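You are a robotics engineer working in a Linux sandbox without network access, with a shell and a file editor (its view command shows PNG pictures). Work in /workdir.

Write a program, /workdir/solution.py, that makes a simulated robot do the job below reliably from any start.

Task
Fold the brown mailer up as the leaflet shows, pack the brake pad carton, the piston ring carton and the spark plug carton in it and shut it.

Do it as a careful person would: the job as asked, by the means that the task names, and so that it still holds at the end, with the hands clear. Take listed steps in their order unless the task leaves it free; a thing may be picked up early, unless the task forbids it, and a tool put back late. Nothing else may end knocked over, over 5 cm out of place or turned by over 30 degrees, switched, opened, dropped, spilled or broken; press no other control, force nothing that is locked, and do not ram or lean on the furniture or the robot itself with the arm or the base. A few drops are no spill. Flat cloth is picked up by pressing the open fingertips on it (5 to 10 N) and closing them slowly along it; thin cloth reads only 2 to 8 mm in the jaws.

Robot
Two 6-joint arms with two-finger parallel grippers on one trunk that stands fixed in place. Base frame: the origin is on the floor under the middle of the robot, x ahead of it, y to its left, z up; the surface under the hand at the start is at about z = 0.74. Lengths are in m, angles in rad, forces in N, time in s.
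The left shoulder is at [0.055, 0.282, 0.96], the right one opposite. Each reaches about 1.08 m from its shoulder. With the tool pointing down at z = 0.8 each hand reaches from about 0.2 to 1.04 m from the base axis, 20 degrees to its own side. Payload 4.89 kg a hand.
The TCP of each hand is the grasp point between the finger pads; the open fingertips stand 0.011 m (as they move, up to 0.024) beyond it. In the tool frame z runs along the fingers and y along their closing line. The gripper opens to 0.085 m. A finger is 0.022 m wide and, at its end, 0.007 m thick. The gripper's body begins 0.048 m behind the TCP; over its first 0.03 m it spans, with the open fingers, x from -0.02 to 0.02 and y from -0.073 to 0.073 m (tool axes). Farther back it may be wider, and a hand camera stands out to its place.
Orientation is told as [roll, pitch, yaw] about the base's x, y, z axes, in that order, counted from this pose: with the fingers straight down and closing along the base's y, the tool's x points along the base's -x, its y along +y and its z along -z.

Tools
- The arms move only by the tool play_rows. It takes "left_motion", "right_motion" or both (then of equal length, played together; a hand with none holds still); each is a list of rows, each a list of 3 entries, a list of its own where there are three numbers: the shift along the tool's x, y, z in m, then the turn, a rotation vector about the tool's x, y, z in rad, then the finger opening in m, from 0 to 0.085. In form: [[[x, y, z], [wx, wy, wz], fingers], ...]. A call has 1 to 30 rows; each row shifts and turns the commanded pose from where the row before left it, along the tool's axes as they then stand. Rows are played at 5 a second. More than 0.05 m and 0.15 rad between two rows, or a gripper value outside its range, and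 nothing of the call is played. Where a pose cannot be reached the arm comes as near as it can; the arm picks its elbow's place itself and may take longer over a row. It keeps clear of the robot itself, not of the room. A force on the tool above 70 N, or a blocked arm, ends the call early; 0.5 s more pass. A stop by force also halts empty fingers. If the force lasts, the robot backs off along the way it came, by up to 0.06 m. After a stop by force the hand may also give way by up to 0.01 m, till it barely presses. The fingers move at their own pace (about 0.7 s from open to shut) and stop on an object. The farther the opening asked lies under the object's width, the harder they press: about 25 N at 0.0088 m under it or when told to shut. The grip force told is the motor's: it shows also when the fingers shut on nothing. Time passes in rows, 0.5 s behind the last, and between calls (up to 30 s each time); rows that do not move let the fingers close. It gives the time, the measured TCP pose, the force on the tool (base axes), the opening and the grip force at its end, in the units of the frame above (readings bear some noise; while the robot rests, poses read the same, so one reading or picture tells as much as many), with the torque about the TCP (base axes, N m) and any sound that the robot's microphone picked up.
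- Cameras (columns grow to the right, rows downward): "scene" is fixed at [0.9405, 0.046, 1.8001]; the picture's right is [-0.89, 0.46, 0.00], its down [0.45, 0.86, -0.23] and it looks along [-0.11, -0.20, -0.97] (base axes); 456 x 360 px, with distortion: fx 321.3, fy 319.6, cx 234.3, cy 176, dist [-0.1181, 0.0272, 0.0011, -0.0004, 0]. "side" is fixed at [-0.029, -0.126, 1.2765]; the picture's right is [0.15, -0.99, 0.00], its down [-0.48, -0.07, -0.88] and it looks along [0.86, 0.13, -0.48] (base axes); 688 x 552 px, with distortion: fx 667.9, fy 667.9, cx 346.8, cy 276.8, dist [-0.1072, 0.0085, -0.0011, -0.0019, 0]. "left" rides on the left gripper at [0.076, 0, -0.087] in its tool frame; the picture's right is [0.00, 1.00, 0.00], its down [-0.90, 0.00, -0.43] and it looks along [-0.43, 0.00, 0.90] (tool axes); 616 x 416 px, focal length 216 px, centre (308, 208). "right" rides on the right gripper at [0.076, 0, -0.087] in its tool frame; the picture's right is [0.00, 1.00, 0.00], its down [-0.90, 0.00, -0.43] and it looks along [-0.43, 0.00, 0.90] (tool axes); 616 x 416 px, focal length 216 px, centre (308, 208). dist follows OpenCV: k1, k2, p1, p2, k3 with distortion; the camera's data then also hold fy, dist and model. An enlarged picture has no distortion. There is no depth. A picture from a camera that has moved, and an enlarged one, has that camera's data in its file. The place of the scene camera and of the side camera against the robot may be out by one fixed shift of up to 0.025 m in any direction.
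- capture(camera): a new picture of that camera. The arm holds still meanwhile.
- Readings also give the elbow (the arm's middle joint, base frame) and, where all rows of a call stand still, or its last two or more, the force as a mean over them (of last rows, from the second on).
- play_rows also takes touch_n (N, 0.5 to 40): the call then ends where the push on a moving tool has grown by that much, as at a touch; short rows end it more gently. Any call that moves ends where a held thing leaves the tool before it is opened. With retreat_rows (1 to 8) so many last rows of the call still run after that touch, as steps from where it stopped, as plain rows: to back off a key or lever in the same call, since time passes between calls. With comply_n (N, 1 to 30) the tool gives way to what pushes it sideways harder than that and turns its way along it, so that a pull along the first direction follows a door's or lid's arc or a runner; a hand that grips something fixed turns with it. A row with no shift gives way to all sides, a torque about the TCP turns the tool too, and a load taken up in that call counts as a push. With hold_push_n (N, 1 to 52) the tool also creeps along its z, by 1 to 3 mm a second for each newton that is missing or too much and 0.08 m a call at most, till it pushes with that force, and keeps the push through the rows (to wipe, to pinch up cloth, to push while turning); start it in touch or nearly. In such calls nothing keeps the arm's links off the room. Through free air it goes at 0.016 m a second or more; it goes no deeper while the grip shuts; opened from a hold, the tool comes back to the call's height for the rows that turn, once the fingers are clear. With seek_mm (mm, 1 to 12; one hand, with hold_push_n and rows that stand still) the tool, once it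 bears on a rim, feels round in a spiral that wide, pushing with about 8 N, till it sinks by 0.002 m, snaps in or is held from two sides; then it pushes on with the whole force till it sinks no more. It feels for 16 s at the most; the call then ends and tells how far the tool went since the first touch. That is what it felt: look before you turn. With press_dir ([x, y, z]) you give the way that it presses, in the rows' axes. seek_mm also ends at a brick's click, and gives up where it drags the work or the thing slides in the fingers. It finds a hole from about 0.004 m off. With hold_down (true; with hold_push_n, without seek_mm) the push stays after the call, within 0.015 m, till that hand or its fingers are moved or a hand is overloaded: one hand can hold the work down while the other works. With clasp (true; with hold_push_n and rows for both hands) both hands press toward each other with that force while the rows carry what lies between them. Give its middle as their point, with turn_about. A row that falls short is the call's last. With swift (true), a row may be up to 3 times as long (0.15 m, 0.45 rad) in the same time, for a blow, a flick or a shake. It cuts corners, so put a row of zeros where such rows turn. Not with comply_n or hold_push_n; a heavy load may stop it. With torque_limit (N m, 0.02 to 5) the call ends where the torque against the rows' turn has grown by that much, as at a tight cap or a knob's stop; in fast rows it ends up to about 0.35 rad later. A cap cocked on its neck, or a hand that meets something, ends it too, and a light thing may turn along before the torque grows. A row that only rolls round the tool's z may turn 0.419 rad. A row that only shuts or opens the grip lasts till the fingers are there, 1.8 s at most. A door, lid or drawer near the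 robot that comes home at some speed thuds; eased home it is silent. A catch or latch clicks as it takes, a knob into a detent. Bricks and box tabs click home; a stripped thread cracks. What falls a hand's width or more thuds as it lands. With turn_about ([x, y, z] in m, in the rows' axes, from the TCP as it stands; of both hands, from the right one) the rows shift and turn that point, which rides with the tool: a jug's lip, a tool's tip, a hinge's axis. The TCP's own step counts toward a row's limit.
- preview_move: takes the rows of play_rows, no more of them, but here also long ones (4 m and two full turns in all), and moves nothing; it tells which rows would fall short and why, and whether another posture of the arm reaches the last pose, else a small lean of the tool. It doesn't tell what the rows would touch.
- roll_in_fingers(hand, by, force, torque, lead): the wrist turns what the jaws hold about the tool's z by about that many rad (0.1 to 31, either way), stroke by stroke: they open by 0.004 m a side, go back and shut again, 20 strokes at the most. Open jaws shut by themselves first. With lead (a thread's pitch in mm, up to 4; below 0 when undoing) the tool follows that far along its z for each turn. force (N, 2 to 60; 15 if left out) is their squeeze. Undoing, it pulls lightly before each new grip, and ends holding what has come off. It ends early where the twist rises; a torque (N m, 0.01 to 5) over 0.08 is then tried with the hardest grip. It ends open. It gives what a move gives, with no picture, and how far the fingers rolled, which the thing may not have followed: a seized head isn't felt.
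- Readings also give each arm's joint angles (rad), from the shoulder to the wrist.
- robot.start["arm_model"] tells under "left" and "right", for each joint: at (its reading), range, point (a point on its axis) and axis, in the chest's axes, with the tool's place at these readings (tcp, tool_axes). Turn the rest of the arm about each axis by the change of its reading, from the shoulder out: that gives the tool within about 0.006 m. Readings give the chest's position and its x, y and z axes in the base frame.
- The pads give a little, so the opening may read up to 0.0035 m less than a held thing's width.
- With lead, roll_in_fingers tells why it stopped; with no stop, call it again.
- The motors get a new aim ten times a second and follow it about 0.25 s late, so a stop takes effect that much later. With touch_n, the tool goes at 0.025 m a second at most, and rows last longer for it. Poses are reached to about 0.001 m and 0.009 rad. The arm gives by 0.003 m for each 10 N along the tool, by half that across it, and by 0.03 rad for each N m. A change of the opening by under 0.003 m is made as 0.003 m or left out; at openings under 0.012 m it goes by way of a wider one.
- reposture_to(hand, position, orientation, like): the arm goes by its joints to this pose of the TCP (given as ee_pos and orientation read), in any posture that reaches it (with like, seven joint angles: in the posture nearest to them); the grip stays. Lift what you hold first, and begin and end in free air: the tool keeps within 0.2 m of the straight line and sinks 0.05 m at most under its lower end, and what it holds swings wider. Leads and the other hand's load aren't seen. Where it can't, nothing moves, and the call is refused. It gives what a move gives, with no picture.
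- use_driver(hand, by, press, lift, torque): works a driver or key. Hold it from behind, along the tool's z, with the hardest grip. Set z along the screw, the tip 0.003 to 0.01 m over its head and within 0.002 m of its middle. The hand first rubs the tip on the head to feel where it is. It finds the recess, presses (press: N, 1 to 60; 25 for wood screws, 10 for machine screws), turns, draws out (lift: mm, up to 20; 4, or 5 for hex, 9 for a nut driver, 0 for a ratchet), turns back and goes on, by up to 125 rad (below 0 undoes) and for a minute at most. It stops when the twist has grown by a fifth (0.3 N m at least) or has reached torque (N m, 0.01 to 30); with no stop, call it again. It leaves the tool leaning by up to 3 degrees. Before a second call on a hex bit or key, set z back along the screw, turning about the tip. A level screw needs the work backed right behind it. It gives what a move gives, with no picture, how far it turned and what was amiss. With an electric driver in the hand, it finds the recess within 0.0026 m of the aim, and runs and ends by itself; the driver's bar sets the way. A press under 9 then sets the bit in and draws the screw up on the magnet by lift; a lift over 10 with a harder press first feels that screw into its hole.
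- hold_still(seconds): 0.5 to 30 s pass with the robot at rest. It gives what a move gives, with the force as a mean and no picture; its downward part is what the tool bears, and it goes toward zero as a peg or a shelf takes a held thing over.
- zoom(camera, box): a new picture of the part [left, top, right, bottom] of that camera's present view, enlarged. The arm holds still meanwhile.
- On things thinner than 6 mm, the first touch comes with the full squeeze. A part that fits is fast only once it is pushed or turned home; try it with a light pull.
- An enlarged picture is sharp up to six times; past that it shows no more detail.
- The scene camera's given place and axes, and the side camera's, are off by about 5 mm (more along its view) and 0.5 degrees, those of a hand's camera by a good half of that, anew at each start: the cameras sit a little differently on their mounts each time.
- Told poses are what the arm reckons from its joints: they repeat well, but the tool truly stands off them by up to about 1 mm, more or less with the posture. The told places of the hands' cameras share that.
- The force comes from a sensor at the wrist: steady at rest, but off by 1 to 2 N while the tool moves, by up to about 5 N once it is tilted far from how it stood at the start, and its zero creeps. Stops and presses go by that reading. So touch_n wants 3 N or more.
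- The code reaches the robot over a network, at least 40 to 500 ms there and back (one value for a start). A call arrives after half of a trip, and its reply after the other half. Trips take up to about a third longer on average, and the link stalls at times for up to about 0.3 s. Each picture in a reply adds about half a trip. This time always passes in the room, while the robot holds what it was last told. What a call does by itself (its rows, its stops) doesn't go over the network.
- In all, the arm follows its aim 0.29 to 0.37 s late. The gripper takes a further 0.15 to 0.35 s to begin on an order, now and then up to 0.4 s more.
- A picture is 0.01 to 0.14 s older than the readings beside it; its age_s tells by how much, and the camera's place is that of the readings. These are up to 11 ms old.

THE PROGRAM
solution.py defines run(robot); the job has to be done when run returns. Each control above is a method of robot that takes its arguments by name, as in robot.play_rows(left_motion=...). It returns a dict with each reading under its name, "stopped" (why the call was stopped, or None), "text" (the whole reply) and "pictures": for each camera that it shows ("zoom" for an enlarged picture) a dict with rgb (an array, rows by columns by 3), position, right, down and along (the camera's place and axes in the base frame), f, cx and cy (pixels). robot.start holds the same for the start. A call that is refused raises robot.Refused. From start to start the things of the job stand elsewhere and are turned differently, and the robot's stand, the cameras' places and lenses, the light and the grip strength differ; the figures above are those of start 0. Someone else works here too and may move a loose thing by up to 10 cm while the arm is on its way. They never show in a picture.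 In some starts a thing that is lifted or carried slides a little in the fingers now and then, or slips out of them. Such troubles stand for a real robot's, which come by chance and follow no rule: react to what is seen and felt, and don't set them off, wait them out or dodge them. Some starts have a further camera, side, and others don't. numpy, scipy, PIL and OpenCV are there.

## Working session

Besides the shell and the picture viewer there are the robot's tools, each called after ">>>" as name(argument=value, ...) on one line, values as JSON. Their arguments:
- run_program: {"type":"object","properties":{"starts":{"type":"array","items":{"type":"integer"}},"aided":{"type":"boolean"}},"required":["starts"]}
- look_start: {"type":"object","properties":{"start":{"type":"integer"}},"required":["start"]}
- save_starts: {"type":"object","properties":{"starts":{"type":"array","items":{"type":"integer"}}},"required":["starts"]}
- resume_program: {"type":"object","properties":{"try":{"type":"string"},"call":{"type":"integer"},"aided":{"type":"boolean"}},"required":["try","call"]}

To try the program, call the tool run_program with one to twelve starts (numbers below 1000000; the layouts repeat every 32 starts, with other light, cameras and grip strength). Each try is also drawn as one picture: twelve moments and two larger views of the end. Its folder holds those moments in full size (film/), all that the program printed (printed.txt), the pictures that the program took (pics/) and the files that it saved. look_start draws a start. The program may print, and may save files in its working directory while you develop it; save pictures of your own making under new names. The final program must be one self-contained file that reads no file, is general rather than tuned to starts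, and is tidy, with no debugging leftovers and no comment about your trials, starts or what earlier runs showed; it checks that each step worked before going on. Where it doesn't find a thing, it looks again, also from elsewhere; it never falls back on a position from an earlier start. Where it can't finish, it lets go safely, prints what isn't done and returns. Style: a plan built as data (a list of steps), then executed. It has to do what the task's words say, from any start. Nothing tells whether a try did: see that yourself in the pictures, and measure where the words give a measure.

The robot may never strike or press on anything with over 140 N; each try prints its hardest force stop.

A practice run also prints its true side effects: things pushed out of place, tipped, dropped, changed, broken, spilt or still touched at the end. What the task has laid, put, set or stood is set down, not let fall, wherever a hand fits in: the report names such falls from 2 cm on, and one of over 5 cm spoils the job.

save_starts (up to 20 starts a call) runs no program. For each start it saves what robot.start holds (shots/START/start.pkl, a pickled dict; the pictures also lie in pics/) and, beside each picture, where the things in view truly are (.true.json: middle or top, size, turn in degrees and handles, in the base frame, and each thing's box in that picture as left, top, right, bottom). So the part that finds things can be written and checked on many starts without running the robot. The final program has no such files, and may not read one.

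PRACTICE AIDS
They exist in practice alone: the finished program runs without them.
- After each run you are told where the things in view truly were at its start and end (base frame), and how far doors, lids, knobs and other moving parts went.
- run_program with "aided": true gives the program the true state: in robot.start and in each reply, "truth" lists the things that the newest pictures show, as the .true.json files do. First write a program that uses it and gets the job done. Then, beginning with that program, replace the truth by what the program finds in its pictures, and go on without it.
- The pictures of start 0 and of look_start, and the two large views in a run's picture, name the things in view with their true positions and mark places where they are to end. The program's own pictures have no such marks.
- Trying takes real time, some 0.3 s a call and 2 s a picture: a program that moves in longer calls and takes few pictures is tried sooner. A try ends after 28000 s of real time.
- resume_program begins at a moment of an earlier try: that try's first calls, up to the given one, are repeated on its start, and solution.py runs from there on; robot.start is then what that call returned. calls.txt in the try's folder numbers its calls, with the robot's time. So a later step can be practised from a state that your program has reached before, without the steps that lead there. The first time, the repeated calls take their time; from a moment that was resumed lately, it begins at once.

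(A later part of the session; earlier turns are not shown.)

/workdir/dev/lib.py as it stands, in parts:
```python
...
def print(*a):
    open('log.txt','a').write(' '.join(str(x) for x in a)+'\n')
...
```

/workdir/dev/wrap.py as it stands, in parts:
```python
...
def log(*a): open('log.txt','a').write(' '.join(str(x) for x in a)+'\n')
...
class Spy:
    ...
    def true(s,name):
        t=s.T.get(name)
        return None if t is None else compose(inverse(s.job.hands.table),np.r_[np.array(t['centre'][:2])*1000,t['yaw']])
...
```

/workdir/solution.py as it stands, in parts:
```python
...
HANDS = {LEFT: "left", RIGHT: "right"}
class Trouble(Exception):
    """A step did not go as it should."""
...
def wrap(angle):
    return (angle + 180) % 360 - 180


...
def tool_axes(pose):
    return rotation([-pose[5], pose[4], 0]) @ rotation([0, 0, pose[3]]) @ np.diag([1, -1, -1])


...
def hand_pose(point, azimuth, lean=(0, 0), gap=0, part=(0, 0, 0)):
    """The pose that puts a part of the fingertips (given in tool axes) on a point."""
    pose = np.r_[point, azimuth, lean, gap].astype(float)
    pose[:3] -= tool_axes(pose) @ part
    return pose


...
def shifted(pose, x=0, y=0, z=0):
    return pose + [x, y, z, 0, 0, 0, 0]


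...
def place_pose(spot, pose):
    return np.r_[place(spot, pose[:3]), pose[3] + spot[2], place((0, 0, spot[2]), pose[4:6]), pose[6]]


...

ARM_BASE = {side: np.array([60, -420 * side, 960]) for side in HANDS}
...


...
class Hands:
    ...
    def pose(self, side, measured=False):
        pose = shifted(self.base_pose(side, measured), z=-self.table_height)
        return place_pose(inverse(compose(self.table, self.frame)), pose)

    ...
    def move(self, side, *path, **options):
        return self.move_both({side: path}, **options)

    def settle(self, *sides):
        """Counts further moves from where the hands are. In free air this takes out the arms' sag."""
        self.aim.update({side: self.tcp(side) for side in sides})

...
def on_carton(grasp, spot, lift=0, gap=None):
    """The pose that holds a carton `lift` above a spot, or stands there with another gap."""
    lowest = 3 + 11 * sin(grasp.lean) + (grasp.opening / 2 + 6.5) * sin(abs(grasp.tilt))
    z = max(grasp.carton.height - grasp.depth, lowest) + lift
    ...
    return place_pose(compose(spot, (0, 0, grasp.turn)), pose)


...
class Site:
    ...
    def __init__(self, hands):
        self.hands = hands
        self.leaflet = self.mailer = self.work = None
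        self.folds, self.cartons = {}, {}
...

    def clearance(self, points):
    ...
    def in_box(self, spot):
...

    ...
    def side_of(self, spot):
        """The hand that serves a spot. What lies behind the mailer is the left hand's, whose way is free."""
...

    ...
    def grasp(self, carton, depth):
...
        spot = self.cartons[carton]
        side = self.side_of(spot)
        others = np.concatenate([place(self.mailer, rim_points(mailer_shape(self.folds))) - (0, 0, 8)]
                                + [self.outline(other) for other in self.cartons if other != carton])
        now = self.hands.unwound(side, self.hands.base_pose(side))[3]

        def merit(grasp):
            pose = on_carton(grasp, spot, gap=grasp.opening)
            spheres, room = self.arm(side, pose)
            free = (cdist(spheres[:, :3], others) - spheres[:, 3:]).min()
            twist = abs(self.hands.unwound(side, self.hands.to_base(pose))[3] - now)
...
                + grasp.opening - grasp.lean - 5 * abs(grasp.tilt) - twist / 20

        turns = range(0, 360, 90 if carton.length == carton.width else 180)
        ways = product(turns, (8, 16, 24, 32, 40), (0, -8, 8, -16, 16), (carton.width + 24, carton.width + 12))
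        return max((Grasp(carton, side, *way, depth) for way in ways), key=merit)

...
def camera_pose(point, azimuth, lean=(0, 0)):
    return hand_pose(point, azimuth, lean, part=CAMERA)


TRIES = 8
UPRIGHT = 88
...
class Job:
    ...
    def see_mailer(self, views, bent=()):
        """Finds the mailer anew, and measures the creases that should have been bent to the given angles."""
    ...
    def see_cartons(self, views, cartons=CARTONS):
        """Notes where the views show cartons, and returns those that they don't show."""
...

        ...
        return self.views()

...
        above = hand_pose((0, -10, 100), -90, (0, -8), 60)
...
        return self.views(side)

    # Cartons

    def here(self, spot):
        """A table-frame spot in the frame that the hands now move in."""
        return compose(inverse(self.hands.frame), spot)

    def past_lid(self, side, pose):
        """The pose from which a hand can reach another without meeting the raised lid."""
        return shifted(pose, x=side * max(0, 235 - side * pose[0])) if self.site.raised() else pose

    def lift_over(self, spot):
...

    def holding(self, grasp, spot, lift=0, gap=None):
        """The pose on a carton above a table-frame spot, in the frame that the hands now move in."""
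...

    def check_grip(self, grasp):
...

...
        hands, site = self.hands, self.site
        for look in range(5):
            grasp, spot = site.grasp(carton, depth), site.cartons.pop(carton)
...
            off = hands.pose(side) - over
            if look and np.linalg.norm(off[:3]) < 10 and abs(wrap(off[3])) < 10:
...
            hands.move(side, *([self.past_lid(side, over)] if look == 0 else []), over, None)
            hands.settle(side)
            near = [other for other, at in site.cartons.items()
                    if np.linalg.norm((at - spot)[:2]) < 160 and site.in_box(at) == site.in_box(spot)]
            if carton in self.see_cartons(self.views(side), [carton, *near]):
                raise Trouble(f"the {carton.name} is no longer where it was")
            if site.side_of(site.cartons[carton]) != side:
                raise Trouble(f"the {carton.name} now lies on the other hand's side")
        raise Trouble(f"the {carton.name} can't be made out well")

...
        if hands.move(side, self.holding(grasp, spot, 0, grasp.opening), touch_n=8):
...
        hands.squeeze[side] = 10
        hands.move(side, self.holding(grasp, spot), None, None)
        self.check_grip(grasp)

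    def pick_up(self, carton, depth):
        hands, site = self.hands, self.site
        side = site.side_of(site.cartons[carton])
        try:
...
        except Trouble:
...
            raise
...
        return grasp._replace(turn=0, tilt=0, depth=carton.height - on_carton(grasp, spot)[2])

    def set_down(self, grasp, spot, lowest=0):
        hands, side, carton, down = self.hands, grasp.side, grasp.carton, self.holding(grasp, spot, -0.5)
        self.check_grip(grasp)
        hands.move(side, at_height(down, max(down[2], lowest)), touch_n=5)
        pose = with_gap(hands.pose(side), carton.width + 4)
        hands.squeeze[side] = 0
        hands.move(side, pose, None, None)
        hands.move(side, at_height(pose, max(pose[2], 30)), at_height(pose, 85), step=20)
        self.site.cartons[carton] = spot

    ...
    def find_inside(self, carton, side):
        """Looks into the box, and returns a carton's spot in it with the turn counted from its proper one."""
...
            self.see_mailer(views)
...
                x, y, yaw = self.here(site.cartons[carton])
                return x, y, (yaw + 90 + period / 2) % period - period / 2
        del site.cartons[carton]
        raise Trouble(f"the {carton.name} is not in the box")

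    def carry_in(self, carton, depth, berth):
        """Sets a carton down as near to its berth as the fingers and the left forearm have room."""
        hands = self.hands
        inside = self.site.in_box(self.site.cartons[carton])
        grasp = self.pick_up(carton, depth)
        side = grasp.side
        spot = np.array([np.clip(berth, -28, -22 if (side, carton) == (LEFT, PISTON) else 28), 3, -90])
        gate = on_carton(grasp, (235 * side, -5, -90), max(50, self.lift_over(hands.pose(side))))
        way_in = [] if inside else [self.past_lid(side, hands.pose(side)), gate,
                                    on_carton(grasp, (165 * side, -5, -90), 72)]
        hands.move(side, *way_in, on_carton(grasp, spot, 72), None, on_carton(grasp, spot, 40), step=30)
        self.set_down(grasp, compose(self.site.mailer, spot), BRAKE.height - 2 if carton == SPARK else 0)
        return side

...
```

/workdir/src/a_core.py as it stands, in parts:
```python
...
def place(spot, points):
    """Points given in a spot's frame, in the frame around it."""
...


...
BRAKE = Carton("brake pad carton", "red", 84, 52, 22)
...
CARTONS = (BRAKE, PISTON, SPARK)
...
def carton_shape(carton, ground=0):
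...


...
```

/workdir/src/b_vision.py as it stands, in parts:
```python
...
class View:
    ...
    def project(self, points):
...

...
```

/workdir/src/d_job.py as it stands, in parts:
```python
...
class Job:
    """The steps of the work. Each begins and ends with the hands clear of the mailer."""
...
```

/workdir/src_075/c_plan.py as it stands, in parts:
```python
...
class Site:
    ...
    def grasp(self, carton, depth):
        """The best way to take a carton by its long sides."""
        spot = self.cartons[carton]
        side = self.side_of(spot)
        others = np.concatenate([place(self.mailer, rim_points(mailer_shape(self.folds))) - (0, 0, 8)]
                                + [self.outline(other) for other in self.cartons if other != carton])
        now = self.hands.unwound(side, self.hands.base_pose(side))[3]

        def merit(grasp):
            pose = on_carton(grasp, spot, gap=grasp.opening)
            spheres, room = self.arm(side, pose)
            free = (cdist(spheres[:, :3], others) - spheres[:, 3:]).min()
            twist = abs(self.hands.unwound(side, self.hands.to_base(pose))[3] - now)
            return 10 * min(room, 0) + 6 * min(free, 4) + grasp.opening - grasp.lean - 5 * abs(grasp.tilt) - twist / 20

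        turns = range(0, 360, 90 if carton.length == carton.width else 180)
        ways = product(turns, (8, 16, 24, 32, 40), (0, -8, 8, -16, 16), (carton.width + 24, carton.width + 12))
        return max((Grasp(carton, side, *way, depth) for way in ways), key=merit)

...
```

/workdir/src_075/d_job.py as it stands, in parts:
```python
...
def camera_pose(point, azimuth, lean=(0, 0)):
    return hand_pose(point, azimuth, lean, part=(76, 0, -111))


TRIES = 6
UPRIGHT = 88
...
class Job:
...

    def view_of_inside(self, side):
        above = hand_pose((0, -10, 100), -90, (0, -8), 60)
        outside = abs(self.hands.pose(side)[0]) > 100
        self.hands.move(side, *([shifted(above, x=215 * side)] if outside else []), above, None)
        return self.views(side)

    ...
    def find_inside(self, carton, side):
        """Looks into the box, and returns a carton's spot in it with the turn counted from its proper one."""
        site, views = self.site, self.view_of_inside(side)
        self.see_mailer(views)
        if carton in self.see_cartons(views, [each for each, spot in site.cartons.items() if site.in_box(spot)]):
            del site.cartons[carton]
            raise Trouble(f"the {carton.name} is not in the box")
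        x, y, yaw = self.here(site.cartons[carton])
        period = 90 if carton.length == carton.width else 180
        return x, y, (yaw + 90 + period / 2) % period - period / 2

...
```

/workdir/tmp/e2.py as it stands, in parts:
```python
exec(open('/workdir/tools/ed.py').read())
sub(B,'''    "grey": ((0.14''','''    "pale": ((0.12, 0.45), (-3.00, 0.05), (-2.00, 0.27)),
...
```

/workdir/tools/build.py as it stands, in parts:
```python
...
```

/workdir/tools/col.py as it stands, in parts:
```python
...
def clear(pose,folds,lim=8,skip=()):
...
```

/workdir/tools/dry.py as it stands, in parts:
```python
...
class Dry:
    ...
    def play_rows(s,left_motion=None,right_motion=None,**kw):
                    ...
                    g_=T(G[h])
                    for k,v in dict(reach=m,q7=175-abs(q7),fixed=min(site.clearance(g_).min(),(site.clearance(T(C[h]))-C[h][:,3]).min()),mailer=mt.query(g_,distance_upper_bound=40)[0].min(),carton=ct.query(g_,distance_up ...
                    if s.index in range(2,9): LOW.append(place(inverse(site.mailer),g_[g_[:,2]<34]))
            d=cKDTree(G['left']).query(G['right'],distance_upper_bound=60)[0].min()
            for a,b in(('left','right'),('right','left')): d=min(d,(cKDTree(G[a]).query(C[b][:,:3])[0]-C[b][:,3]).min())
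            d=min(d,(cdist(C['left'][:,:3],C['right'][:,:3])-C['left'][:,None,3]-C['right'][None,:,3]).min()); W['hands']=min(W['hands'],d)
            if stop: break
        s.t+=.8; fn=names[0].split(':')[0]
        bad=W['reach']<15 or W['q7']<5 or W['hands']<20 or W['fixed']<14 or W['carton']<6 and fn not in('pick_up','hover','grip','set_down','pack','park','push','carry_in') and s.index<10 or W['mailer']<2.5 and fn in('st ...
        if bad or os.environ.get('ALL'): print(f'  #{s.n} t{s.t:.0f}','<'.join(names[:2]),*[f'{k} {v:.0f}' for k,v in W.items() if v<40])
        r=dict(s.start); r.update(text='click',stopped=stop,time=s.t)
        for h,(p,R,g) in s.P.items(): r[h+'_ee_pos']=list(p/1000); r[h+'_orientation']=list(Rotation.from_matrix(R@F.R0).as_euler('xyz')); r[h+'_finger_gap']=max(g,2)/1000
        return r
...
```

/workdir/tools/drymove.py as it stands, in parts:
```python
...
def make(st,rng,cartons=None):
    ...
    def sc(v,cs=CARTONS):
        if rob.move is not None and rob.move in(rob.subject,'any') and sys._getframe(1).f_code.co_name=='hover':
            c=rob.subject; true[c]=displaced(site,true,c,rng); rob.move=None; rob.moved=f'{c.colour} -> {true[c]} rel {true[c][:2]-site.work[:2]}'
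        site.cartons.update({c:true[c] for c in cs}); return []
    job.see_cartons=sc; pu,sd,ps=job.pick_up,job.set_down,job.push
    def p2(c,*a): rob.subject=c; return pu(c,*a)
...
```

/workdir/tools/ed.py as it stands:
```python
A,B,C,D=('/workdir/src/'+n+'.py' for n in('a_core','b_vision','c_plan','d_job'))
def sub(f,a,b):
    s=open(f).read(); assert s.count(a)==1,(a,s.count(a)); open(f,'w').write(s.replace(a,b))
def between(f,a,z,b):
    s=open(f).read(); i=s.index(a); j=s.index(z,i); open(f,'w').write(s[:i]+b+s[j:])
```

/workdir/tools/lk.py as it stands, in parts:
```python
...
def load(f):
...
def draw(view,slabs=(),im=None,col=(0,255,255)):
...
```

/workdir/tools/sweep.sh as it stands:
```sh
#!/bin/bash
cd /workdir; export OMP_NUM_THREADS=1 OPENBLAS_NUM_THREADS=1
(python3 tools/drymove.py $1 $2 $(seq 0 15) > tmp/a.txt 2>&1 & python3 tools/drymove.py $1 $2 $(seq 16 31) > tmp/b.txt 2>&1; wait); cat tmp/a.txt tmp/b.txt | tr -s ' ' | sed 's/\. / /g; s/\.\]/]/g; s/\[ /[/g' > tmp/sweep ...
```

```bash
cd /workdir && python3 - <<'E'
exec(open('/workdir/tools/ed.py').read())
sub(A,'''ARM_BASE = {side: np.array([60, -420 * side, 960]) for side in HANDS}
''','''ARM_BASE = {side: np.array([60, -420 * side, 960]) for side in HANDS}
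CAMERA = np.array([76, 0, -111])  # from the shut fingertips, in tool axes
''')
sub(D,'part=(76, 0, -111))','part=CAMERA)')
sub(D,'TRIES = 6','TRIES = 8')
sub(C,'''        self.folds, self.cartons = {}, {}
''','''        self.folds, self.cartons = {}, {}
        self.missed_from = []
''')
sub(C,'''        """The best way to take a carton by its long sides."""''','''        """The best way to take a carton by its long sides. After a miss, it is seen from another direction."""''')
sub(C,'''            return 10 * min(room, 0) + 6 * min(free, 4) + grasp.opening - grasp.lean - 5 * abs(grasp.tilt) - twist / 20
''','''            fresh = min([60, *(np.linalg.norm((tool_axes(pose) - axes) @ CAMERA) for axes in self.missed_from)])
            return 10 * min(room, 0) + 6 * min(free, 4) + fresh \\
                + grasp.opening - grasp.lean - 5 * abs(grasp.tilt) - twist / 20
''')
between(D,'    def pick_up(self, carton, depth):','    def set_down','''    def hover(self, side, carton, depth):
        """Follows a carton with the open fingers till they stand right over it. Returns the grasp and the spot."""
        hands, site = self.hands, self.site
        for look in range(5):
            grasp, spot = site.grasp(carton, depth), site.cartons.pop(carton)
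            over = self.holding(grasp, spot, self.lift_over(self.here(spot)) + 10, grasp.opening)
            off = hands.pose(side) - over
            if look and np.linalg.norm(off[:3]) < 10 and abs(wrap(off[3])) < 10:
                return grasp, spot
            hands.move(side, *([self.past_lid(side, over)] if look == 0 else []), over, None)
            hands.settle(side)
            near = [other for other, at in site.cartons.items()
                    if np.linalg.norm((at - spot)[:2]) < 160 and site.in_box(at) == site.in_box(spot)]
            if carton in self.see_cartons(self.views(side), [carton, *near]):
                raise Trouble(f"the {carton.name} is no longer where it was")
            if site.side_of(site.cartons[carton]) != side:
                raise Trouble(f"the {carton.name} now lies on the other hand's side")
        raise Trouble(f"the {carton.name} can't be made out well")

    def grip(self, grasp, spot):
        hands, side = self.hands, grasp.side
        hands.move(side, self.holding(grasp, spot, grasp.depth + 6, grasp.opening))
        if hands.move(side, self.holding(grasp, spot, 0, grasp.opening), touch_n=8):
            raise Trouble(f"a finger met something beside the {grasp.carton.name}")
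        hands.squeeze[side] = 10
        hands.move(side, self.holding(grasp, spot), None, None)
        self.check_grip(grasp)

    def pick_up(self, carton, depth):
        hands, site = self.hands, self.site
        side = site.side_of(site.cartons[carton])
        try:
            grasp, spot = self.hover(side, carton, depth)
            self.grip(grasp, spot)
        except Trouble:
            site.missed_from.append(tool_axes(place_pose(hands.frame, hands.pose(side))))
            raise
        site.missed_from.clear()
        hands.move(side, self.holding(grasp, spot, self.lift_over(self.here(spot))), step=15)
        return grasp._replace(turn=0, tilt=0, depth=carton.height - on_carton(grasp, spot)[2])

''')
between(D,'    def view_of_inside(self, side):','    # Cartons','''    def view_of_inside(self, side, aside=0):
        above = hand_pose((0, -10, 100), -90, (0, -8), 60)
        stops = (215, aside) if abs(self.hands.pose(side)[0]) > 100 else (aside,)
        self.hands.move(side, *(shifted(above, x=x * side) for x in stops), None)
        return self.views(side)

''')
between(D,'        site, views = self.site, self.view_of_inside(side)','    def carry_in','''        site, period = self.site, 90 if carton.length == carton.width else 180
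        packed = [each for each, spot in site.cartons.items() if site.in_box(spot)]
        for aside in (0, 60):
            views = self.view_of_inside(side, aside)
            self.see_mailer(views)
            if carton not in self.see_cartons(views, packed):
                x, y, yaw = self.here(site.cartons[carton])
                return x, y, (yaw + 90 + period / 2) % period - period / 2
        del site.cartons[carton]
        raise Trouble(f"the {carton.name} is not in the box")

''')
sub('/workdir/tools/drymove.py',"co_name=='pick_up'","co_name=='hover'")
sub('/workdir/tools/dry.py',"fn not in('pick_up',","fn not in('pick_up','hover','grip',")
E
python3 tools/build.py final; awk 'length>120' solution.py; cat tmp/t_glare.txt
```

```text
1654 lines
```

```bash
cd /workdir && for i in $(seq 56); do grep -q real tmp/t_glare.txt && break; sleep 10; done; cat tmp/t_glare.txt; pgrep -fa t_glare
```

```text
(no output)
```

```bash
cd /workdir && for i in $(seq 56); do grep -q real tmp/t_glare.txt && break; sleep 10; done; cat tmp/t_glare.txt; ps aux | grep t_glare | head -4
```

```text
near red 0, 91 found 91 rms [0.82, 1.17, 0.29] max [1.9 2.9 0.8] >5: 0
near blue 0, 76 found 76 rms [0.78, 1.07, 0.33] max [2.2 2.9 0.9] >5: 0
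near yellow 0, 55 found 55 rms [0.69, 0.69, 0.45] max [1.6 1.6 0.9] >5: 0
dazzled red 0, 91 found 91 rms [0.8, 1.05, 0.35] max [1.8 2.8 0.9] >5: 0
dazzled blue 0, 76 found 76 rms [0.73, 1.05, 0.41] max [2.  2.8 1.1] >5: 0
dazzled yellow 0, 55 found 53 rms [0.72, 0.7, 0.48] max [1.6 1.5 1.2] >5: 0
box red 0, 110 found 110 rms [0.81, 1.02, 0.45] max [2.  2.5 1.4] >5: 0
box blue 0, 178 found 178 rms [0.97, 1.22, 0.49] max [2.8 3.4 1.4] >5: 0
box yellow 0, 33 found 33 rms [0.69, 0.76, 0.46] max [2.2 1.7 1. ] >5: 0
far red 0, 547 found 471 rms [7.99, 5.83, 35.11] max [24.7 17.7 89.9] >5: 80
far blue 0, 547 found 374 rms [1.68, 1.5, 0.74] max [8.9 3.9 3.8] >5: 8
far yellow 0, 547 found 418 rms [1.89, 2.38, 1.04] max [28.7 33.4 14.8] >5: 3

real	17m16.375s
user	32m58.609s
sys	0m3.621s
agent    14504  0.0  0.0   4320  2568 ?        S    12:47   0:00 grep t_glare
```

```bash
cd /workdir && cat > tmp/far.py <<'E'
exec(open('/workdir/tools/lk.py').read())
R=pickle.load(open('/workdir/tmp/glare_R.pkl','rb'))
S=[r for r in R if r[1]=='far' and r[2]=='red' and r[4] is not None and np.abs(r[4]).max()>5]
T=[]
for r in S[::7]:
    d=load('/workdir/runs/'+r[0]); t=d['true'](BRAKE.name); s=t+r[4]; print(r[0],t,r[4])
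    for v in d['views']:
        im=draw(v,[place(s,p) for p in carton_shape(BRAKE)]); u,w=v.project(np.r_[t[:2],10]).clip(0,(615,415)).astype(int)
        im=cv2.copyMakeBorder(im,60,60,60,60,cv2.BORDER_CONSTANT)[w:w+120,u:u+120]; T.append(cv2.resize(im,(160,160)))
T+=[np.zeros_like(T[0])]*(-len(T)%8)
cv2.imwrite('/workdir/tmp/s2.png',np.vstack([np.hstack(T[i:i+8]) for i in range(0,len(T),8)]))
E
python3 tmp/far.py
```

```text
058_start24/look_020.pkl [ 55.3 254.7 -89.9] [-21.9 -12.   86. ]
062_start37/look_105.pkl [ 55.3 203.4 -89.9] [-18.2 -15.5  87.1]
062_start41/look_033.pkl [ 55.  230.8  90. ] [-5.3  1.5  2.9]
064_start37/look_045.pkl [ 54.7 204.1 -89.9] [-18.  -15.4  85.9]
064_start37/look_129.pkl [ 54.7 204.1 -89.9] [-18.8 -14.8  86.2]
064_start37/look_217.pkl [ 54.7 204.1 -89.9] [-17.8 -16.1  86.5]
064_start37/look_301.pkl [ 54.7 204.1 -89.9] [-17.8 -16.   85.8]
064_start37/look_389.pkl [ 54.7 204.1 -89.9] [-17.4 -16.   85.3]
064_start37/look_477.pkl [ 54.7 204.1 -89.9] [-19.3 -13.9  87.9]
064_start37/look_561.pkl [ 54.7 204.1 -89.9] [-18.3 -15.8  86.4]
064_start56/look_060.pkl [ 54.3 254.1 -90. ] [-22.9 -10.7  83.1]
068_start57/look_020.pkl [ 55.1 231.   90. ] [-17.3 -17.4 -88.8]
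```

View /workdir/tmp/s2.png

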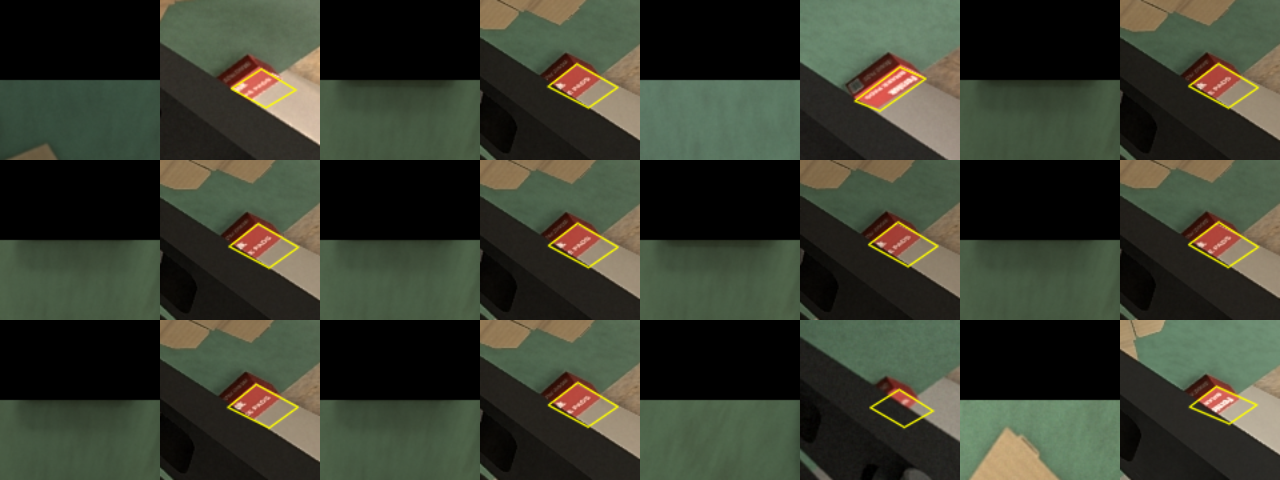

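```bash
cd /workdir && python3 - <<'E'
exec(open('/workdir/tools/ed.py').read())
f='/workdir/tools/drymove.py'
sub(f,"        site.cartons.update({c:true[c] for c in cs}); return []\n","""        if sys._getframe(1).f_code.co_name=='hover' and len(site.missed_from)<int(os.environ.get('MISS',0)): return [rob.subject]
        site.cartons.update({c:true[c] for c in cs}); return []
""")
E
time MISS=1 tools/sweep.sh pack 6; cat tmp/sweep_pack.txt
```

```text
Traceback (most recent call last):
 File "/workdir/tools/drymove.py", line 79, in <module>
 e=job.perform(Step('',Job.carry_in,(c,depth,0),{}))
 File "sol", line 1608, in perform
 File "sol", line 1461, in carry_in
KeyError: Carton(name='piston ring carton', colour='blue', length=56, width=56, height=18)
Traceback (most recent call last):
 File "/workdir/tools/drymove.py", line 79, in <module>
 e=job.perform(Step('',Job.carry_in,(c,depth,0),{}))
 File "sol", line 1608, in perform
 File "sol", line 1461, in carry_in
KeyError: Carton(name='piston ring carton', colour='blue', length=56, width=56, height=18)
real	0m5.185s
user	0m9.080s
sys	0m0.094s
```

```bash
cd /workdir && sed -i "s/Step('',Job.carry_in,(c,depth,0),{})/Step('',lambda j,*a:(j.search(),j.see_mailer(j.stand_by()),j.carry_in(*a)),(c,depth,0),{})/" tools/drymove.py && time MISS=1 tools/sweep.sh pack 6; cat tmp/sweep_pack.txt
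```

```text
4 4 red -> [103 266 -163] rel [-327 193] | hover:1184 q7 -3 carry_in:1468 q7 -3
flagged 1 of 96
20 3 blue -> [113 178 -92] rel [-237 105] | carry_in:1468 mailer 1
flagged 1 of 96
real	3m50.127s
user	7m31.591s
sys	0m0.345s
```

```bash
cd /workdir && cat > dev/xmiss.py <<'E'

def _miss(self,views,cartons=CARTONS,_o=Job.see_cartons):
    f=sys._getframe(1)
    if f.f_code.co_name=='hover' and not self.site.missed_from or f.f_code.co_name=='find_inside' and f.f_locals['aside']==0:
        log('  forced miss'); return list(cartons)
    return _o(self,views,cartons)
Job.see_cartons=_miss
E
python3 tools/build.py dev extra=xmiss
```

```text
1763 lines
```

>>> run_program(starts=[3095,3090,3097,3075], aided=true)

```text
start 3095: the program ran to its end; ended at 704 s after 355 calls; force stops 0; side effects: none; picture: runs/077_start3095/film.png
truly, at the start (base frame, m): brown mailer middle [0.818, -0.208, 0.741], turned -10.0 degrees; brake pad carton middle [0.595, 0.133, 0.751], turned -74.0 degrees; brown mailer inside top [0.818, -0.204, 0.743], turned -10.0 degrees; piston ring carton middle [0.734, 0.152, 0.749], turned -159.0 degrees; spark plug carton middle [0.973, -0.41, 0.752], turned 27.0 degrees; brown mailer left front ear middle [0.685, -0.271, 0.741], turned to -0.0 degrees (shut 90.0, open 0.0); brown mailer left inner wall middle [0.636, -0.177, 0.741], turned to 0.0 degrees (shut 90.0, open 0.0); brown mailer left wall top middle [0.665, -0.182, 0.741], turned to 0.0 degrees (shut 90.0, open 0.0); brown mailer left outer wall middle [0.695, -0.187, 0.741], turned to -0.0 degrees (shut 90.0, open 0.0); brown mailer front wall middle [0.804, -0.292, 0.741], turned to 0.0 degrees (shut 90.0, open 0.0); brown mailer left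 back ear middle [0.713, -0.105, 0.741], turned to 0.0 degrees (shut 90.0, open 0.0); brown mailer left lid wing middle [0.741, -0.022, 0.741], turned to 0.0 degrees (shut 90.0, open 0.0); brown mailer back wall middle [0.832, -0.124, 0.741], turned to -0.0 degrees (shut 90.0, open 0.0); brown mailer right front ear middle [0.923, -0.311, 0.741], turned to -0.0 degrees (shut 90.0, open 0.0); brown mailer tuck flap middle [0.859, 0.038, 0.741], turned to -0.0 degrees (shut 90.0, open 0.0)
truly, at the end (base frame, m): brown mailer middle [0.62, -0.09, 0.741], turned -49.0 degrees; brake pad carton middle [0.588, -0.048, 0.754], turned -139.0 degrees; brown mailer inside top [0.623, -0.087, 0.743], turned -49.0 degrees; piston ring carton middle [0.656, -0.122, 0.752], turned -49.0 degrees; spark plug carton middle [0.619, -0.086, 0.755], turned 41.0 degrees; brown mailer right wall top middle [0.683, -0.162, 0.795], turned to 90.1 degrees (shut 90.0, open 0.0); brown mailer left wall top middle [0.557, -0.018, 0.795], turned to 89.8 degrees (shut 90.0, open 0.0); brown mailer right back ear middle [0.707, -0.14, 0.766], turned to 89.5 degrees (shut 90.0, open 0.0); brown mailer left back ear middle [0.582, 0.003, 0.766], turned to 89.5 degrees (shut 90.0, open 0.0); brown mailer right outer wall middle [0.685, -0.164, 0.768], turned to 89.5 degrees (shut 90.0, open 0.0); brown mailer left outer wall middle [0.555, -0.016, 0.768], turned to 89.5 degrees (shut 90.0, open 0.0); brown mailer right inner wall middle [0.68, -0.159, 0.768], turned to 89.2 degrees (shut 90.0, open 0.0); brown mailer right lid wing middle [0.677, -0.156, 0.773], turned to 89.5 degrees (shut 90.0, open 0.0); brown mailer left inner wall middle [0.56, -0.021, 0.768], turned to 89.4 degrees (shut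 90.0, open 0.0); brown mailer left lid wing middle [0.562, -0.025, 0.773], turned to 89.5 degrees (shut 90.0, open 0.0); brown mailer right front ear middle [0.658, -0.183, 0.767], turned to 89.5 degrees (shut 90.0, open 0.0)
truly, parts that move: brown mailer left front ear turns from 90 (shut) to 0 (open) degrees: -0 at the start, -1.7 to 171.2 on the way, 89.5 at the end; brown mailer left inner wall turns from 90 (shut) to 0 (open) degrees: 0 at the start, 0 to 108.7 on the way, 89.4 at the end; brown mailer left wall top turns from 90 (shut) to 0 (open) degrees: 0 at the start, 0 to 97.7 on the way, 89.8 at the end; brown mailer left outer wall turns from 90 (shut) to 0 (open) degrees: -0 at the start, -0 to 90.5 on the way, 89.5 at the end; brown mailer front wall turns from 90 (shut) to 0 (open) degrees: 0 at the start, -3.2 to 135.1 on the way, 89.1 at the end; brown mailer left back ear turns from 90 (shut) to 0 (open) degrees: 0 at the start, -61 to 162.6 on the way, 89.5 at the end; brown mailer left lid wing turns from 90 (shut) to 0 (open) degrees: 0 at the start, 0 to 171.7 on the way, 89.5 at the end; brown mailer back wall turns from 90 (shut) to 0 (open) degrees: -0 at the start, -0.3 to 158.4 on the way, 91.3 at the end
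The mailer is folded, packed and shut.

start 3090: the program ran to its end; ended at 708 s after 353 calls; force stops 0; side effects: none; picture: runs/077_start3090/film.png
truly, at the start (base frame, m): brown mailer middle [0.706, 0.006, 0.741], turned -63.0 degrees; brake pad carton middle [0.686, 0.256, 0.751], turned 76.0 degrees; brown mailer inside top [0.71, 0.008, 0.743], turned -63.0 degrees; piston ring carton middle [0.462, 0.069, 0.749], turned -90.0 degrees; spark plug carton middle [0.822, -0.309, 0.752], turned -52.0 degrees; brown mailer right front ear middle [0.686, -0.14, 0.741], turned to -0.0 degrees (shut 90.0, open 0.0); brown mailer right inner wall middle [0.79, -0.158, 0.741], turned to 0.0 degrees (shut 90.0, open 0.0); brown mailer right wall top middle [0.777, -0.132, 0.741], turned to 0.0 degrees (shut 90.0, open 0.0); brown mailer right outer wall middle [0.763, -0.105, 0.741], turned to -0.0 degrees (shut 90.0, open 0.0); brown mailer left lid wing middle [0.81, 0.179, 0.741], turned to 0.0 degrees (shut 90.0, open 0.0); brown mailer left inner wall middle [0.622, 0.17, 0.741], turned to 0.0 degrees (shut 90.0, open 0.0); brown mailer left back ear middle [0.726, 0.152, 0.741], turned to 0.0 degrees (shut 90.0, open 0.0); brown mailer front wall middle [0.63, -0.033, 0.741], turned to 0.0 degrees (shut 90.0, open 0.0); brown mailer left wall top middle [0.636, 0.144, 0.741], turned to 0.0 degrees (shut 90.0, open 0.0); brown mailer right back ear middle [0.836, -0.063, 0.741], turned to 0.0 degrees (shut 90.0, open 0.0); brown mailer left outer wall middle [0.649, 0.117, 0.741], turned to -0.0 degrees (shut 90.0, open 0.0)
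truly, at the end (base frame, m): brown mailer middle [0.599, -0.082, 0.741], turned -48.0 degrees; brake pad carton middle [0.566, -0.041, 0.754], turned -138.0 degrees; brown mailer inside top [0.602, -0.08, 0.743], turned -48.0 degrees; piston ring carton middle [0.634, -0.117, 0.752], turned 43.0 degrees; spark plug carton middle [0.599, -0.08, 0.755], turned -137.0 degrees; brown mailer right wall top middle [0.663, -0.153, 0.794], turned to 93.3 degrees (shut 90.0, open 0.0); brown mailer left wall top middle [0.535, -0.012, 0.794], turned to 91.0 degrees (shut 90.0, open 0.0); brown mailer right back ear middle [0.687, -0.131, 0.766], turned to 89.5 degrees (shut 90.0, open 0.0); brown mailer left back ear middle [0.559, 0.01, 0.766], turned to 89.5 degrees (shut 90.0, open 0.0); brown mailer right outer wall middle [0.665, -0.155, 0.768], turned to 89.5 degrees (shut 90.0, open 0.0); brown mailer left outer wall middle [0.533, -0.009, 0.768], turned to 89.5 degrees (shut 90.0, open 0.0); brown mailer right inner wall middle [0.661, -0.15, 0.768], turned to 85.9 degrees (shut 90.0, open 0.0); brown mailer right lid wing middle [0.657, -0.147, 0.773], turned to 90.3 degrees (shut 90.0, open 0.0); brown mailer left inner wall middle [0.538, -0.015, 0.768], turned to 88.2 degrees (shut 90.0, open 0.0); brown mailer left lid wing middle [0.54, -0.018, 0.773], turned to 89.7 degrees (shut 90.0, open 0.0); brown mailer right front ear middle [0.638, -0.175, 0.767], turned to 89.5 degrees (shut 90.0, open 0.0)
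truly, parts that move: brown mailer right front ear turns from 90 (shut) to 0 (open) degrees: -0 at the start, -1.1 to 165.2 on the way, 89.5 at the end; brown mailer right inner wall turns from 90 (shut) to 0 (open) degrees: 0 at the start, 0 to 109.6 on the way, 85.9 at the end; brown mailer right wall top turns from 90 (shut) to 0 (open) degrees: 0 at the start, -0.7 to 99.2 on the way, 93.3 at the end; brown mailer right outer wall turns from 90 (shut) to 0 (open) degrees: -0 at the start, -0.1 to 90.5 on the way, 89.5 at the end; brown mailer left lid wing turns from 90 (shut) to 0 (open) degrees: 0 at the start, 0 to 171.6 on the way, 89.7 at the end; brown mailer left inner wall turns from 90 (shut) to 0 (open) degrees: 0 at the start, 0 to 107.9 on the way, 88.2 at the end; brown mailer left back ear turns from 90 (shut) to 0 (open) degrees: 0 at the start, -66.6 to 163.1 on the way, 89.5 at the end; brown mailer front wall turns from 90 (shut) to 0 (open) degrees: 0 at the start, -3.1 to 134.7 on the way, 89.2 at the end
The mailer is folded, packed and shut.

start 3097: the program ran to its end; ended at 731 s after 364 calls; force stops 0; side effects: none; picture: runs/077_start3097/film.png
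truly, at the start (base frame, m): brown mailer middle [0.729, -0.165, 0.741], turned -81.0 degrees; brake pad carton middle [0.552, 0.035, 0.751], turned -72.0 degrees; brown mailer inside top [0.733, -0.164, 0.743], turned -81.0 degrees; piston ring carton middle [0.673, 0.171, 0.749], turned -5.0 degrees; spark plug carton middle [0.93, -0.393, 0.752], turned 35.0 degrees; brown mailer left inner wall middle [0.699, 0.017, 0.741], turned to 0.0 degrees (shut 90.0, open 0.0); brown mailer left wall top middle [0.704, -0.012, 0.741], turned to 0.0 degrees (shut 90.0, open 0.0); brown mailer left outer wall middle [0.709, -0.042, 0.741], turned to -0.0 degrees (shut 90.0, open 0.0); brown mailer left front ear middle [0.626, -0.059, 0.741], turned to -0.0 degrees (shut 90.0, open 0.0); brown mailer left back ear middle [0.792, -0.032, 0.741], turned to 0.0 degrees (shut 90.0, open 0.0); brown mailer right front ear middle [0.665, -0.298, 0.741], turned to -0.0 degrees (shut 90.0, open 0.0); brown mailer right inner wall middle [0.758, -0.347, 0.741], turned to 0.0 degrees (shut 90.0, open 0.0); brown mailer right wall top middle [0.754, -0.318, 0.741], turned to 0.0 degrees (shut 90.0, open 0.0); brown mailer right outer wall middle [0.749, -0.288, 0.741], turned to -0.0 degrees (shut 90.0, open 0.0); brown mailer left lid wing middle [0.88, -0.033, 0.741], turned to 0.0 degrees (shut 90.0, open 0.0); brown mailer front wall middle [0.645, -0.179, 0.741], turned to 0.0 degrees (shut 90.0, open 0.0)
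truly, at the end (base frame, m): brown mailer middle [0.628, -0.173, 0.741], turned -48.0 degrees; brake pad carton middle [0.594, -0.131, 0.754], turned -140.0 degrees; brown mailer inside top [0.631, -0.17, 0.743], turned -48.0 degrees; piston ring carton middle [0.665, -0.211, 0.752], turned 132.0 degrees; spark plug carton middle [0.631, -0.171, 0.755], turned -138.0 degrees; brown mailer left wall top middle [0.564, -0.102, 0.795], turned to 90.1 degrees (shut 90.0, open 0.0); brown mailer right wall top middle [0.691, -0.244, 0.794], turned to 93.2 degrees (shut 90.0, open 0.0); brown mailer left back ear middle [0.588, -0.08, 0.766], turned to 89.5 degrees (shut 90.0, open 0.0); brown mailer right back ear middle [0.715, -0.222, 0.766], turned to 89.5 degrees (shut 90.0, open 0.0); brown mailer left outer wall middle [0.562, -0.099, 0.768], turned to 89.5 degrees (shut 90.0, open 0.0); brown mailer right outer wall middle [0.693, -0.246, 0.768], turned to 89.5 degrees (shut 90.0, open 0.0); brown mailer left inner wall middle [0.566, -0.105, 0.768], turned to 89.1 degrees (shut 90.0, open 0.0); brown mailer left lid wing middle [0.569, -0.108, 0.773], turned to 90.0 degrees (shut 90.0, open 0.0); brown mailer right lid wing middle [0.686, -0.238, 0.773], turned to 88.8 degrees (shut 90.0, open 0.0); brown mailer right inner wall middle [0.689, -0.241, 0.768], turned to 86.0 degrees (shut 90.0, open 0.0); brown mailer left front ear middle [0.539, -0.124, 0.767], turned to 89.5 degrees (shut 90.0, open 0.0)
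truly, parts that move: brown mailer left inner wall turns from 90 (shut) to 0 (open) degrees: 0 at the start, 0 to 108.6 on the way, 89.1 at the end; brown mailer left wall top turns from 90 (shut) to 0 (open) degrees: 0 at the start, 0 to 98.2 on the way, 90.1 at the end; brown mailer left outer wall turns from 90 (shut) to 0 (open) degrees: -0 at the start, -0 to 90.5 on the way, 89.5 at the end; brown mailer left front ear turns from 90 (shut) to 0 (open) degrees: -0 at the start, -1.6 to 172 on the way, 89.5 at the end; brown mailer left back ear turns from 90 (shut) to 0 (open) degrees: 0 at the start, -69.8 to 161.7 on the way, 89.5 at the end; brown mailer right front ear turns from 90 (shut) to 0 (open) degrees: -0 at the start, -1.6 to 163.8 on the way, 89.5 at the end; brown mailer right inner wall turns from 90 (shut) to 0 (open) degrees: 0 at the start, 0 to 109.2 on the way, 86 at the end; brown mailer right wall top turns from 90 (shut) to 0 (open) degrees: 0 at the start, -0.7 to 99.1 on the way, 93.2 at the end
The mailer is folded, packed and shut.

start 3075: the program ran to its end; ended at 858 s after 435 calls; force stops 0; side effects: none; picture: runs/077_start3075/film.png
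truly, at the start (base frame, m): brown mailer middle [0.778, -0.164, 0.741], turned -24.0 degrees; brake pad carton middle [0.559, 0.096, 0.751], turned 151.0 degrees; brown mailer inside top [0.779, -0.16, 0.743], turned -24.0 degrees; piston ring carton middle [0.822, 0.19, 0.749], turned 174.0 degrees; spark plug carton middle [0.923, -0.395, 0.752], turned -118.0 degrees; brown mailer left lid wing middle [0.75, 0.036, 0.741], turned to 0.0 degrees (shut 90.0, open 0.0); brown mailer tuck flap middle [0.879, 0.064, 0.741], turned to -0.0 degrees (shut 90.0, open 0.0); brown mailer left back ear middle [0.702, -0.038, 0.741], turned to 0.0 degrees (shut 90.0, open 0.0); brown mailer front wall middle [0.743, -0.242, 0.741], turned to 0.0 degrees (shut 90.0, open 0.0); brown mailer lid middle [0.847, -0.009, 0.741], turned to -0.0 degrees (shut 90.0, open 0.0); brown mailer left front ear middle [0.633, -0.192, 0.741], turned to -0.0 degrees (shut 90.0, open 0.0); brown mailer right front ear middle [0.854, -0.29, 0.741], turned to -0.0 degrees (shut 90.0, open 0.0); brown mailer left inner wall middle [0.609, -0.089, 0.741], turned to 0.0 degrees (shut 90.0, open 0.0); brown mailer left wall top middle [0.636, -0.101, 0.741], turned to 0.0 degrees (shut 90.0, open 0.0); brown mailer back wall middle [0.813, -0.086, 0.741], turned to -0.0 degrees (shut 90.0, open 0.0); brown mailer left outer wall middle [0.664, -0.113, 0.741], turned to -0.0 degrees (shut 90.0, open 0.0)
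truly, at the end (base frame, m): brown mailer middle [0.605, -0.076, 0.741], turned -46.0 degrees; brake pad carton middle [0.572, -0.035, 0.754], turned 44.0 degrees; brown mailer inside top [0.608, -0.073, 0.743], turned -46.0 degrees; piston ring carton middle [0.642, -0.108, 0.752], turned 134.0 degrees; spark plug carton middle [0.605, -0.07, 0.755], turned -137.0 degrees; brown mailer right wall top middle [0.671, -0.144, 0.794], turned to 93.5 degrees (shut 90.0, open 0.0); brown mailer left wall top middle [0.539, -0.007, 0.795], turned to 90.3 degrees (shut 90.0, open 0.0); brown mailer right back ear middle [0.694, -0.122, 0.766], turned to 89.5 degrees (shut 90.0, open 0.0); brown mailer left back ear middle [0.562, 0.016, 0.766], turned to 89.5 degrees (shut 90.0, open 0.0); brown mailer right outer wall middle [0.673, -0.147, 0.768], turned to 89.5 degrees (shut 90.0, open 0.0); brown mailer left outer wall middle [0.537, -0.004, 0.768], turned to 89.5 degrees (shut 90.0, open 0.0); brown mailer right inner wall middle [0.668, -0.142, 0.768], turned to 85.7 degrees (shut 90.0, open 0.0); brown mailer right lid wing middle [0.664, -0.139, 0.773], turned to 90.0 degrees (shut 90.0, open 0.0); brown mailer left inner wall middle [0.541, -0.01, 0.768], turned to 89.0 degrees (shut 90.0, open 0.0); brown mailer left lid wing middle [0.544, -0.013, 0.773], turned to 90.1 degrees (shut 90.0, open 0.0); brown mailer right front ear middle [0.646, -0.167, 0.767], turned to 89.5 degrees (shut 90.0, open 0.0)
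truly, parts that move: brown mailer left lid wing turns from 90 (shut) to 0 (open) degrees: 0 at the start, 0 to 172 on the way, 90.1 at the end; brown mailer tuck flap turns from 90 (shut) to 0 (open) degrees: -0 at the start, -0.1 to 117.3 on the way, 88.6 at the end; brown mailer left back ear turns from 90 (shut) to 0 (open) degrees: 0 at the start, -68.4 to 163 on the way, 89.5 at the end; brown mailer front wall turns from 90 (shut) to 0 (open) degrees: 0 at the start, -3 to 135.2 on the way, 89.1 at the end; brown mailer lid turns from 90 (shut) to 0 (open) degrees: -0 at the start, -6.4 to 90.9 on the way, 90.9 at the end; brown mailer left front ear turns from 90 (shut) to 0 (open) degrees: -0 at the start, -1.7 to 171.8 on the way, 89.5 at the end; brown mailer right front ear turns from 90 (shut) to 0 (open) degrees: -0 at the start, -1.7 to 163.6 on the way, 89.5 at the end; brown mailer left inner wall turns from 90 (shut) to 0 (open) degrees: 0 at the start, 0 to 109.2 on the way, 89 at the end
The mailer is folded, packed and shut.
```

```bash
cd /workdir; for d in runs/077*; do echo $d; grep -h "Trouble" $d/log.txt | sort | uniq -c; done; grep -n -B3 -A3 "Trouble" runs/077_start3075/log.txt | grep -v "no longer\|forced\|draw_back\|views_from\|stand_by\|see#\|^--" | cut -c1-170 | head -60
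```

```text
runs/077_start3075
      1 !! Trouble a carton slipped from the fingers
      3 !! Trouble the brake pad carton is no longer where it was
      1 !! Trouble the piston ring carton does not come to lie in its place
      1 !! Trouble the piston ring carton is no longer where it was
      2 !! Trouble the spark plug carton is no longer where it was
runs/077_start3090
      2 !! Trouble the brake pad carton is no longer where it was
      1 !! Trouble the piston ring carton is no longer where it was
      3 !! Trouble the spark plug carton is no longer where it was
runs/077_start3095
      3 !! Trouble the brake pad carton is no longer where it was
      1 !! Trouble the piston ring carton is no longer where it was
      1 !! Trouble the spark plug carton is no longer where it was
runs/077_start3097
      2 !! Trouble a carton slipped from the fingers
      2 !! Trouble the brake pad carton is no longer where it was
      1 !! Trouble the piston ring carton is no longer where it was
      3 !! Trouble the spark plug carton is no longer where it was
5-#8 park R 484,133,129.7 F1,1,1 g0.0 | 
6-#9 hover L 124,162,57.0 F1,-0,0 g76.0 | bra@-273,99,172z11
28-#30 park R 485,134,129.8 F0,-0,1 g0.0 | 
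29-#31 hover L 172,128,58.3 F0,0,-0 g76.8 | 
180-== 8 roll the right wall over and lock it #163-183 t391 F=88 B=88 LFE=90 RFE=90 LBE=90 RBE=90 LO=90 LT=90 LI=89 RO=90 RT=94 RI=86 LW=11 @1,-1,0
181-#184 hover L -57,382,57.0 F-1,-0,0 g80.0 | 
253-#249 push L 2,2,17.8 F-1,-0,1 g0.0 ERR-2,0,2 | 
254-#250 push L 11,2,22.6 F-1,-0,0 g0.0 ERR-2,-1,2 | 
255-#251 push L 6,3,86.8 F-1,1,1 g0.0 ERR-3,0,2 | 
256:!! Trouble the piston ring carton does not come to lie in its place
279-== 9 pack the piston ring carton #183-271 t542 F=89 B=89 LFE=90 RFE=90 LBE=90 RBE=90 LO=90 LT=90 LI=89 RO=90 RT=94 RI=86 LW=11 @1,-0,0
280-#272 hover L -232,327,57.0 F-1,-1,1 g76.8 | 
324-== 10 pack the brake pad carton #271-315 t624 F=89 B=89 LFE=90 RFE=90 LBE=90 RBE=90 LO=90 LT=90 LI=89 RO=90 RT=94 RI=86 LW=11 @1,-0,-0
325-#316 hover R 453,17,66.7 F-0,0,-1 g48.0 | 
344-#338 grip R 453,15,13.9 F-1,1,1 g24.1/37N | 
345-#339 pick_up R 453,16,56.6 F-1,2,0 g24.1/36N | spa@453,18,-71z55
346-#340 carry_in R 322,3,60.7 F-1,-0,0 g14.0 ERR325,3,-25 | spa@345,5,7z12 >> LEFT-TOOL row 14 (right
347:!! Trouble a carton slipped from the fingers
358-#354 hover R 343,6,65.8 F-1,1,1 g48.4 | 
```

```bash
cd /workdir && sed -n 196,279p runs/077_start3075/log.txt | grep -v "forced\|draw_back\|see#" | cut -c1-170
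```

```text
#202 hover L -59,382,60.2 F-1,1,2 g80.0 | 
  cartons#203 blue err -2,-1,0
#204 grip L -59,382,29.0 F-1,0,1 g80.0 | 
#205 grip L -59,382,8.8 F-1,-0,1 g80.0 | 
#206 grip L -59,381,8.6 F-1,0,1 g54.9/40N | pis@-59,381,-178z9
#207 pick_up L -59,381,50.5 F-0,0,1 g54.9/40N | pis@-59,381,-178z51
#208 carry_in L -23,3,50.1 F-1,-0,0 g54.9/40N | pis@-23,3,-180z50
#209 set_down L -23,3,12.4 F-1,0,1 g54.9/40N | pis@-23,3,-180z13
#210 set_down L -23,2,13.5 F-1,0,1 g60.8 | 
#211 set_down L -23,3,86.6 F-1,-0,0 g60.8 | 
#212 view_of_inside L -2,-10,101.6 F-0,-0,-0 g60.8 | 
#214 view_of_inside L -62,-10,101.7 F-0,-0,-0 g60.8 | 
  cartons#215 blue err -3,-1,0
#216 push L -68,2,36.2 F-1,-0,1 g0.0 | 
#217 push L -68,2,17.7 F-0,-0,1 g0.0 | 
#218 push L 11,2,22.2 F-0,0,0 g0.0 ERR-2,-1,1 | pis@48,3,-180z12
#219 push L 6,2,86.3 F-1,0,-1 g0.0 ERR-2,0,1 | 
#220 view_of_inside L -2,-11,102.1 F-0,1,1 g60.1 ERR-2,-1,2 | 
#222 view_of_inside L -62,-10,101.8 F-0,0,1 g60.1 | 
  cartons#223 blue err -3,-0,0
#224 push L 1,3,36.3 F-1,-0,1 g0.0 | 
#225 push L 1,3,17.7 F-1,-0,0 g0.0 | 
#226 push L 11,3,22.3 F-1,0,1 g0.0 ERR-2,-0,1 | 
#227 push L 7,3,86.2 F-0,1,-0 g0.0 | 
#228 view_of_inside L -2,-10,101.7 F-1,-0,1 g60.1 ERR-2,-0,2 | 
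#230 view_of_inside L -62,-10,101.0 F-1,-0,1 g60.1 | 
  cartons#231 blue err -2,-0,0
#232 push L 2,2,36.9 F-1,-0,1 g0.0 ERR-2,-0,2 | 
#233 push L 2,2,17.7 F-0,-0,2 g0.0 | 
#234 push L 12,2,22.5 F-0,-0,0 g0.0 ERR-2,-0,2 | 
#235 push L 7,3,86.3 F-1,-0,1 g0.0 | 
#236 view_of_inside L -2,-10,101.4 F-0,-0,1 g60.1 | 
#238 view_of_inside L -62,-10,101.2 F-0,1,0 g60.1 | 
  cartons#239 blue err -3,-1,1
#240 push L 2,3,36.5 F-1,-0,2 g0.0 | 
#241 push L 2,3,17.6 F-1,0,1 g0.0 | 
#242 push L 12,2,22.6 F-1,-0,0 g0.0 | 
#243 push L 7,3,86.5 F-1,0,1 g0.0 | 
#244 view_of_inside L -2,-9,101.6 F-0,-0,1 g59.5 ERR-2,1,2 | 
#246 view_of_inside L -62,-10,101.7 F-1,-0,0 g59.5 | 
  cartons#247 blue err -4,-1,0
#248 push L 2,2,36.9 F-1,-0,2 g0.0 ERR-2,-0,2 | 
#249 push L 2,2,17.8 F-1,-0,1 g0.0 ERR-2,0,2 | 
#250 push L 11,2,22.6 F-1,-0,0 g0.0 ERR-2,-1,2 | 
#251 push L 6,3,86.8 F-1,1,1 g0.0 ERR-3,0,2 | 
!! Trouble the piston ring carton does not come to lie in its place
#254 stand_by L -214,59,130.8 F-1,-0,-0 g0.0 R 215,60,130.2 F-1,1,1 g0.0 | 
#257 view_of_inside L -0,-11,99.4 F-2,0,0 g60.5 | 
#259 view_of_inside L -61,-10,99.9 F-1,-0,0 g60.5 | 
  cartons#260 blue err -4,-0,-0
#261 push L 4,2,34.3 F-1,-0,1 g0.0 | 
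#262 push L 4,2,15.7 F-1,0,0 g0.0 | 
#263 push L 13,2,20.3 F-1,0,1 g0.0 | pis@51,4,-180z12
#264 push L 8,2,84.4 F-1,1,0 g0.0 | 
#265 view_of_inside L -0,-10,99.8 F-1,-0,1 g60.5 | 
#267 view_of_inside L -60,-10,100.1 F-0,0,0 g60.5 | 
  cartons#268 blue err -2,-1,1
#269 stand_by L -215,60,129.0 F-1,0,-0 g0.0 R 215,60,130.2 F-0,2,0 g0.0 | 
== 9 pack the piston ring carton #183-271 t542 F=89 B=89 LFE=90 RFE=90 LBE=90 RBE=90 LO=90 LT=90 LI=89 RO=90 RT=94 RI=86 LW=11 @1,-0,0
```

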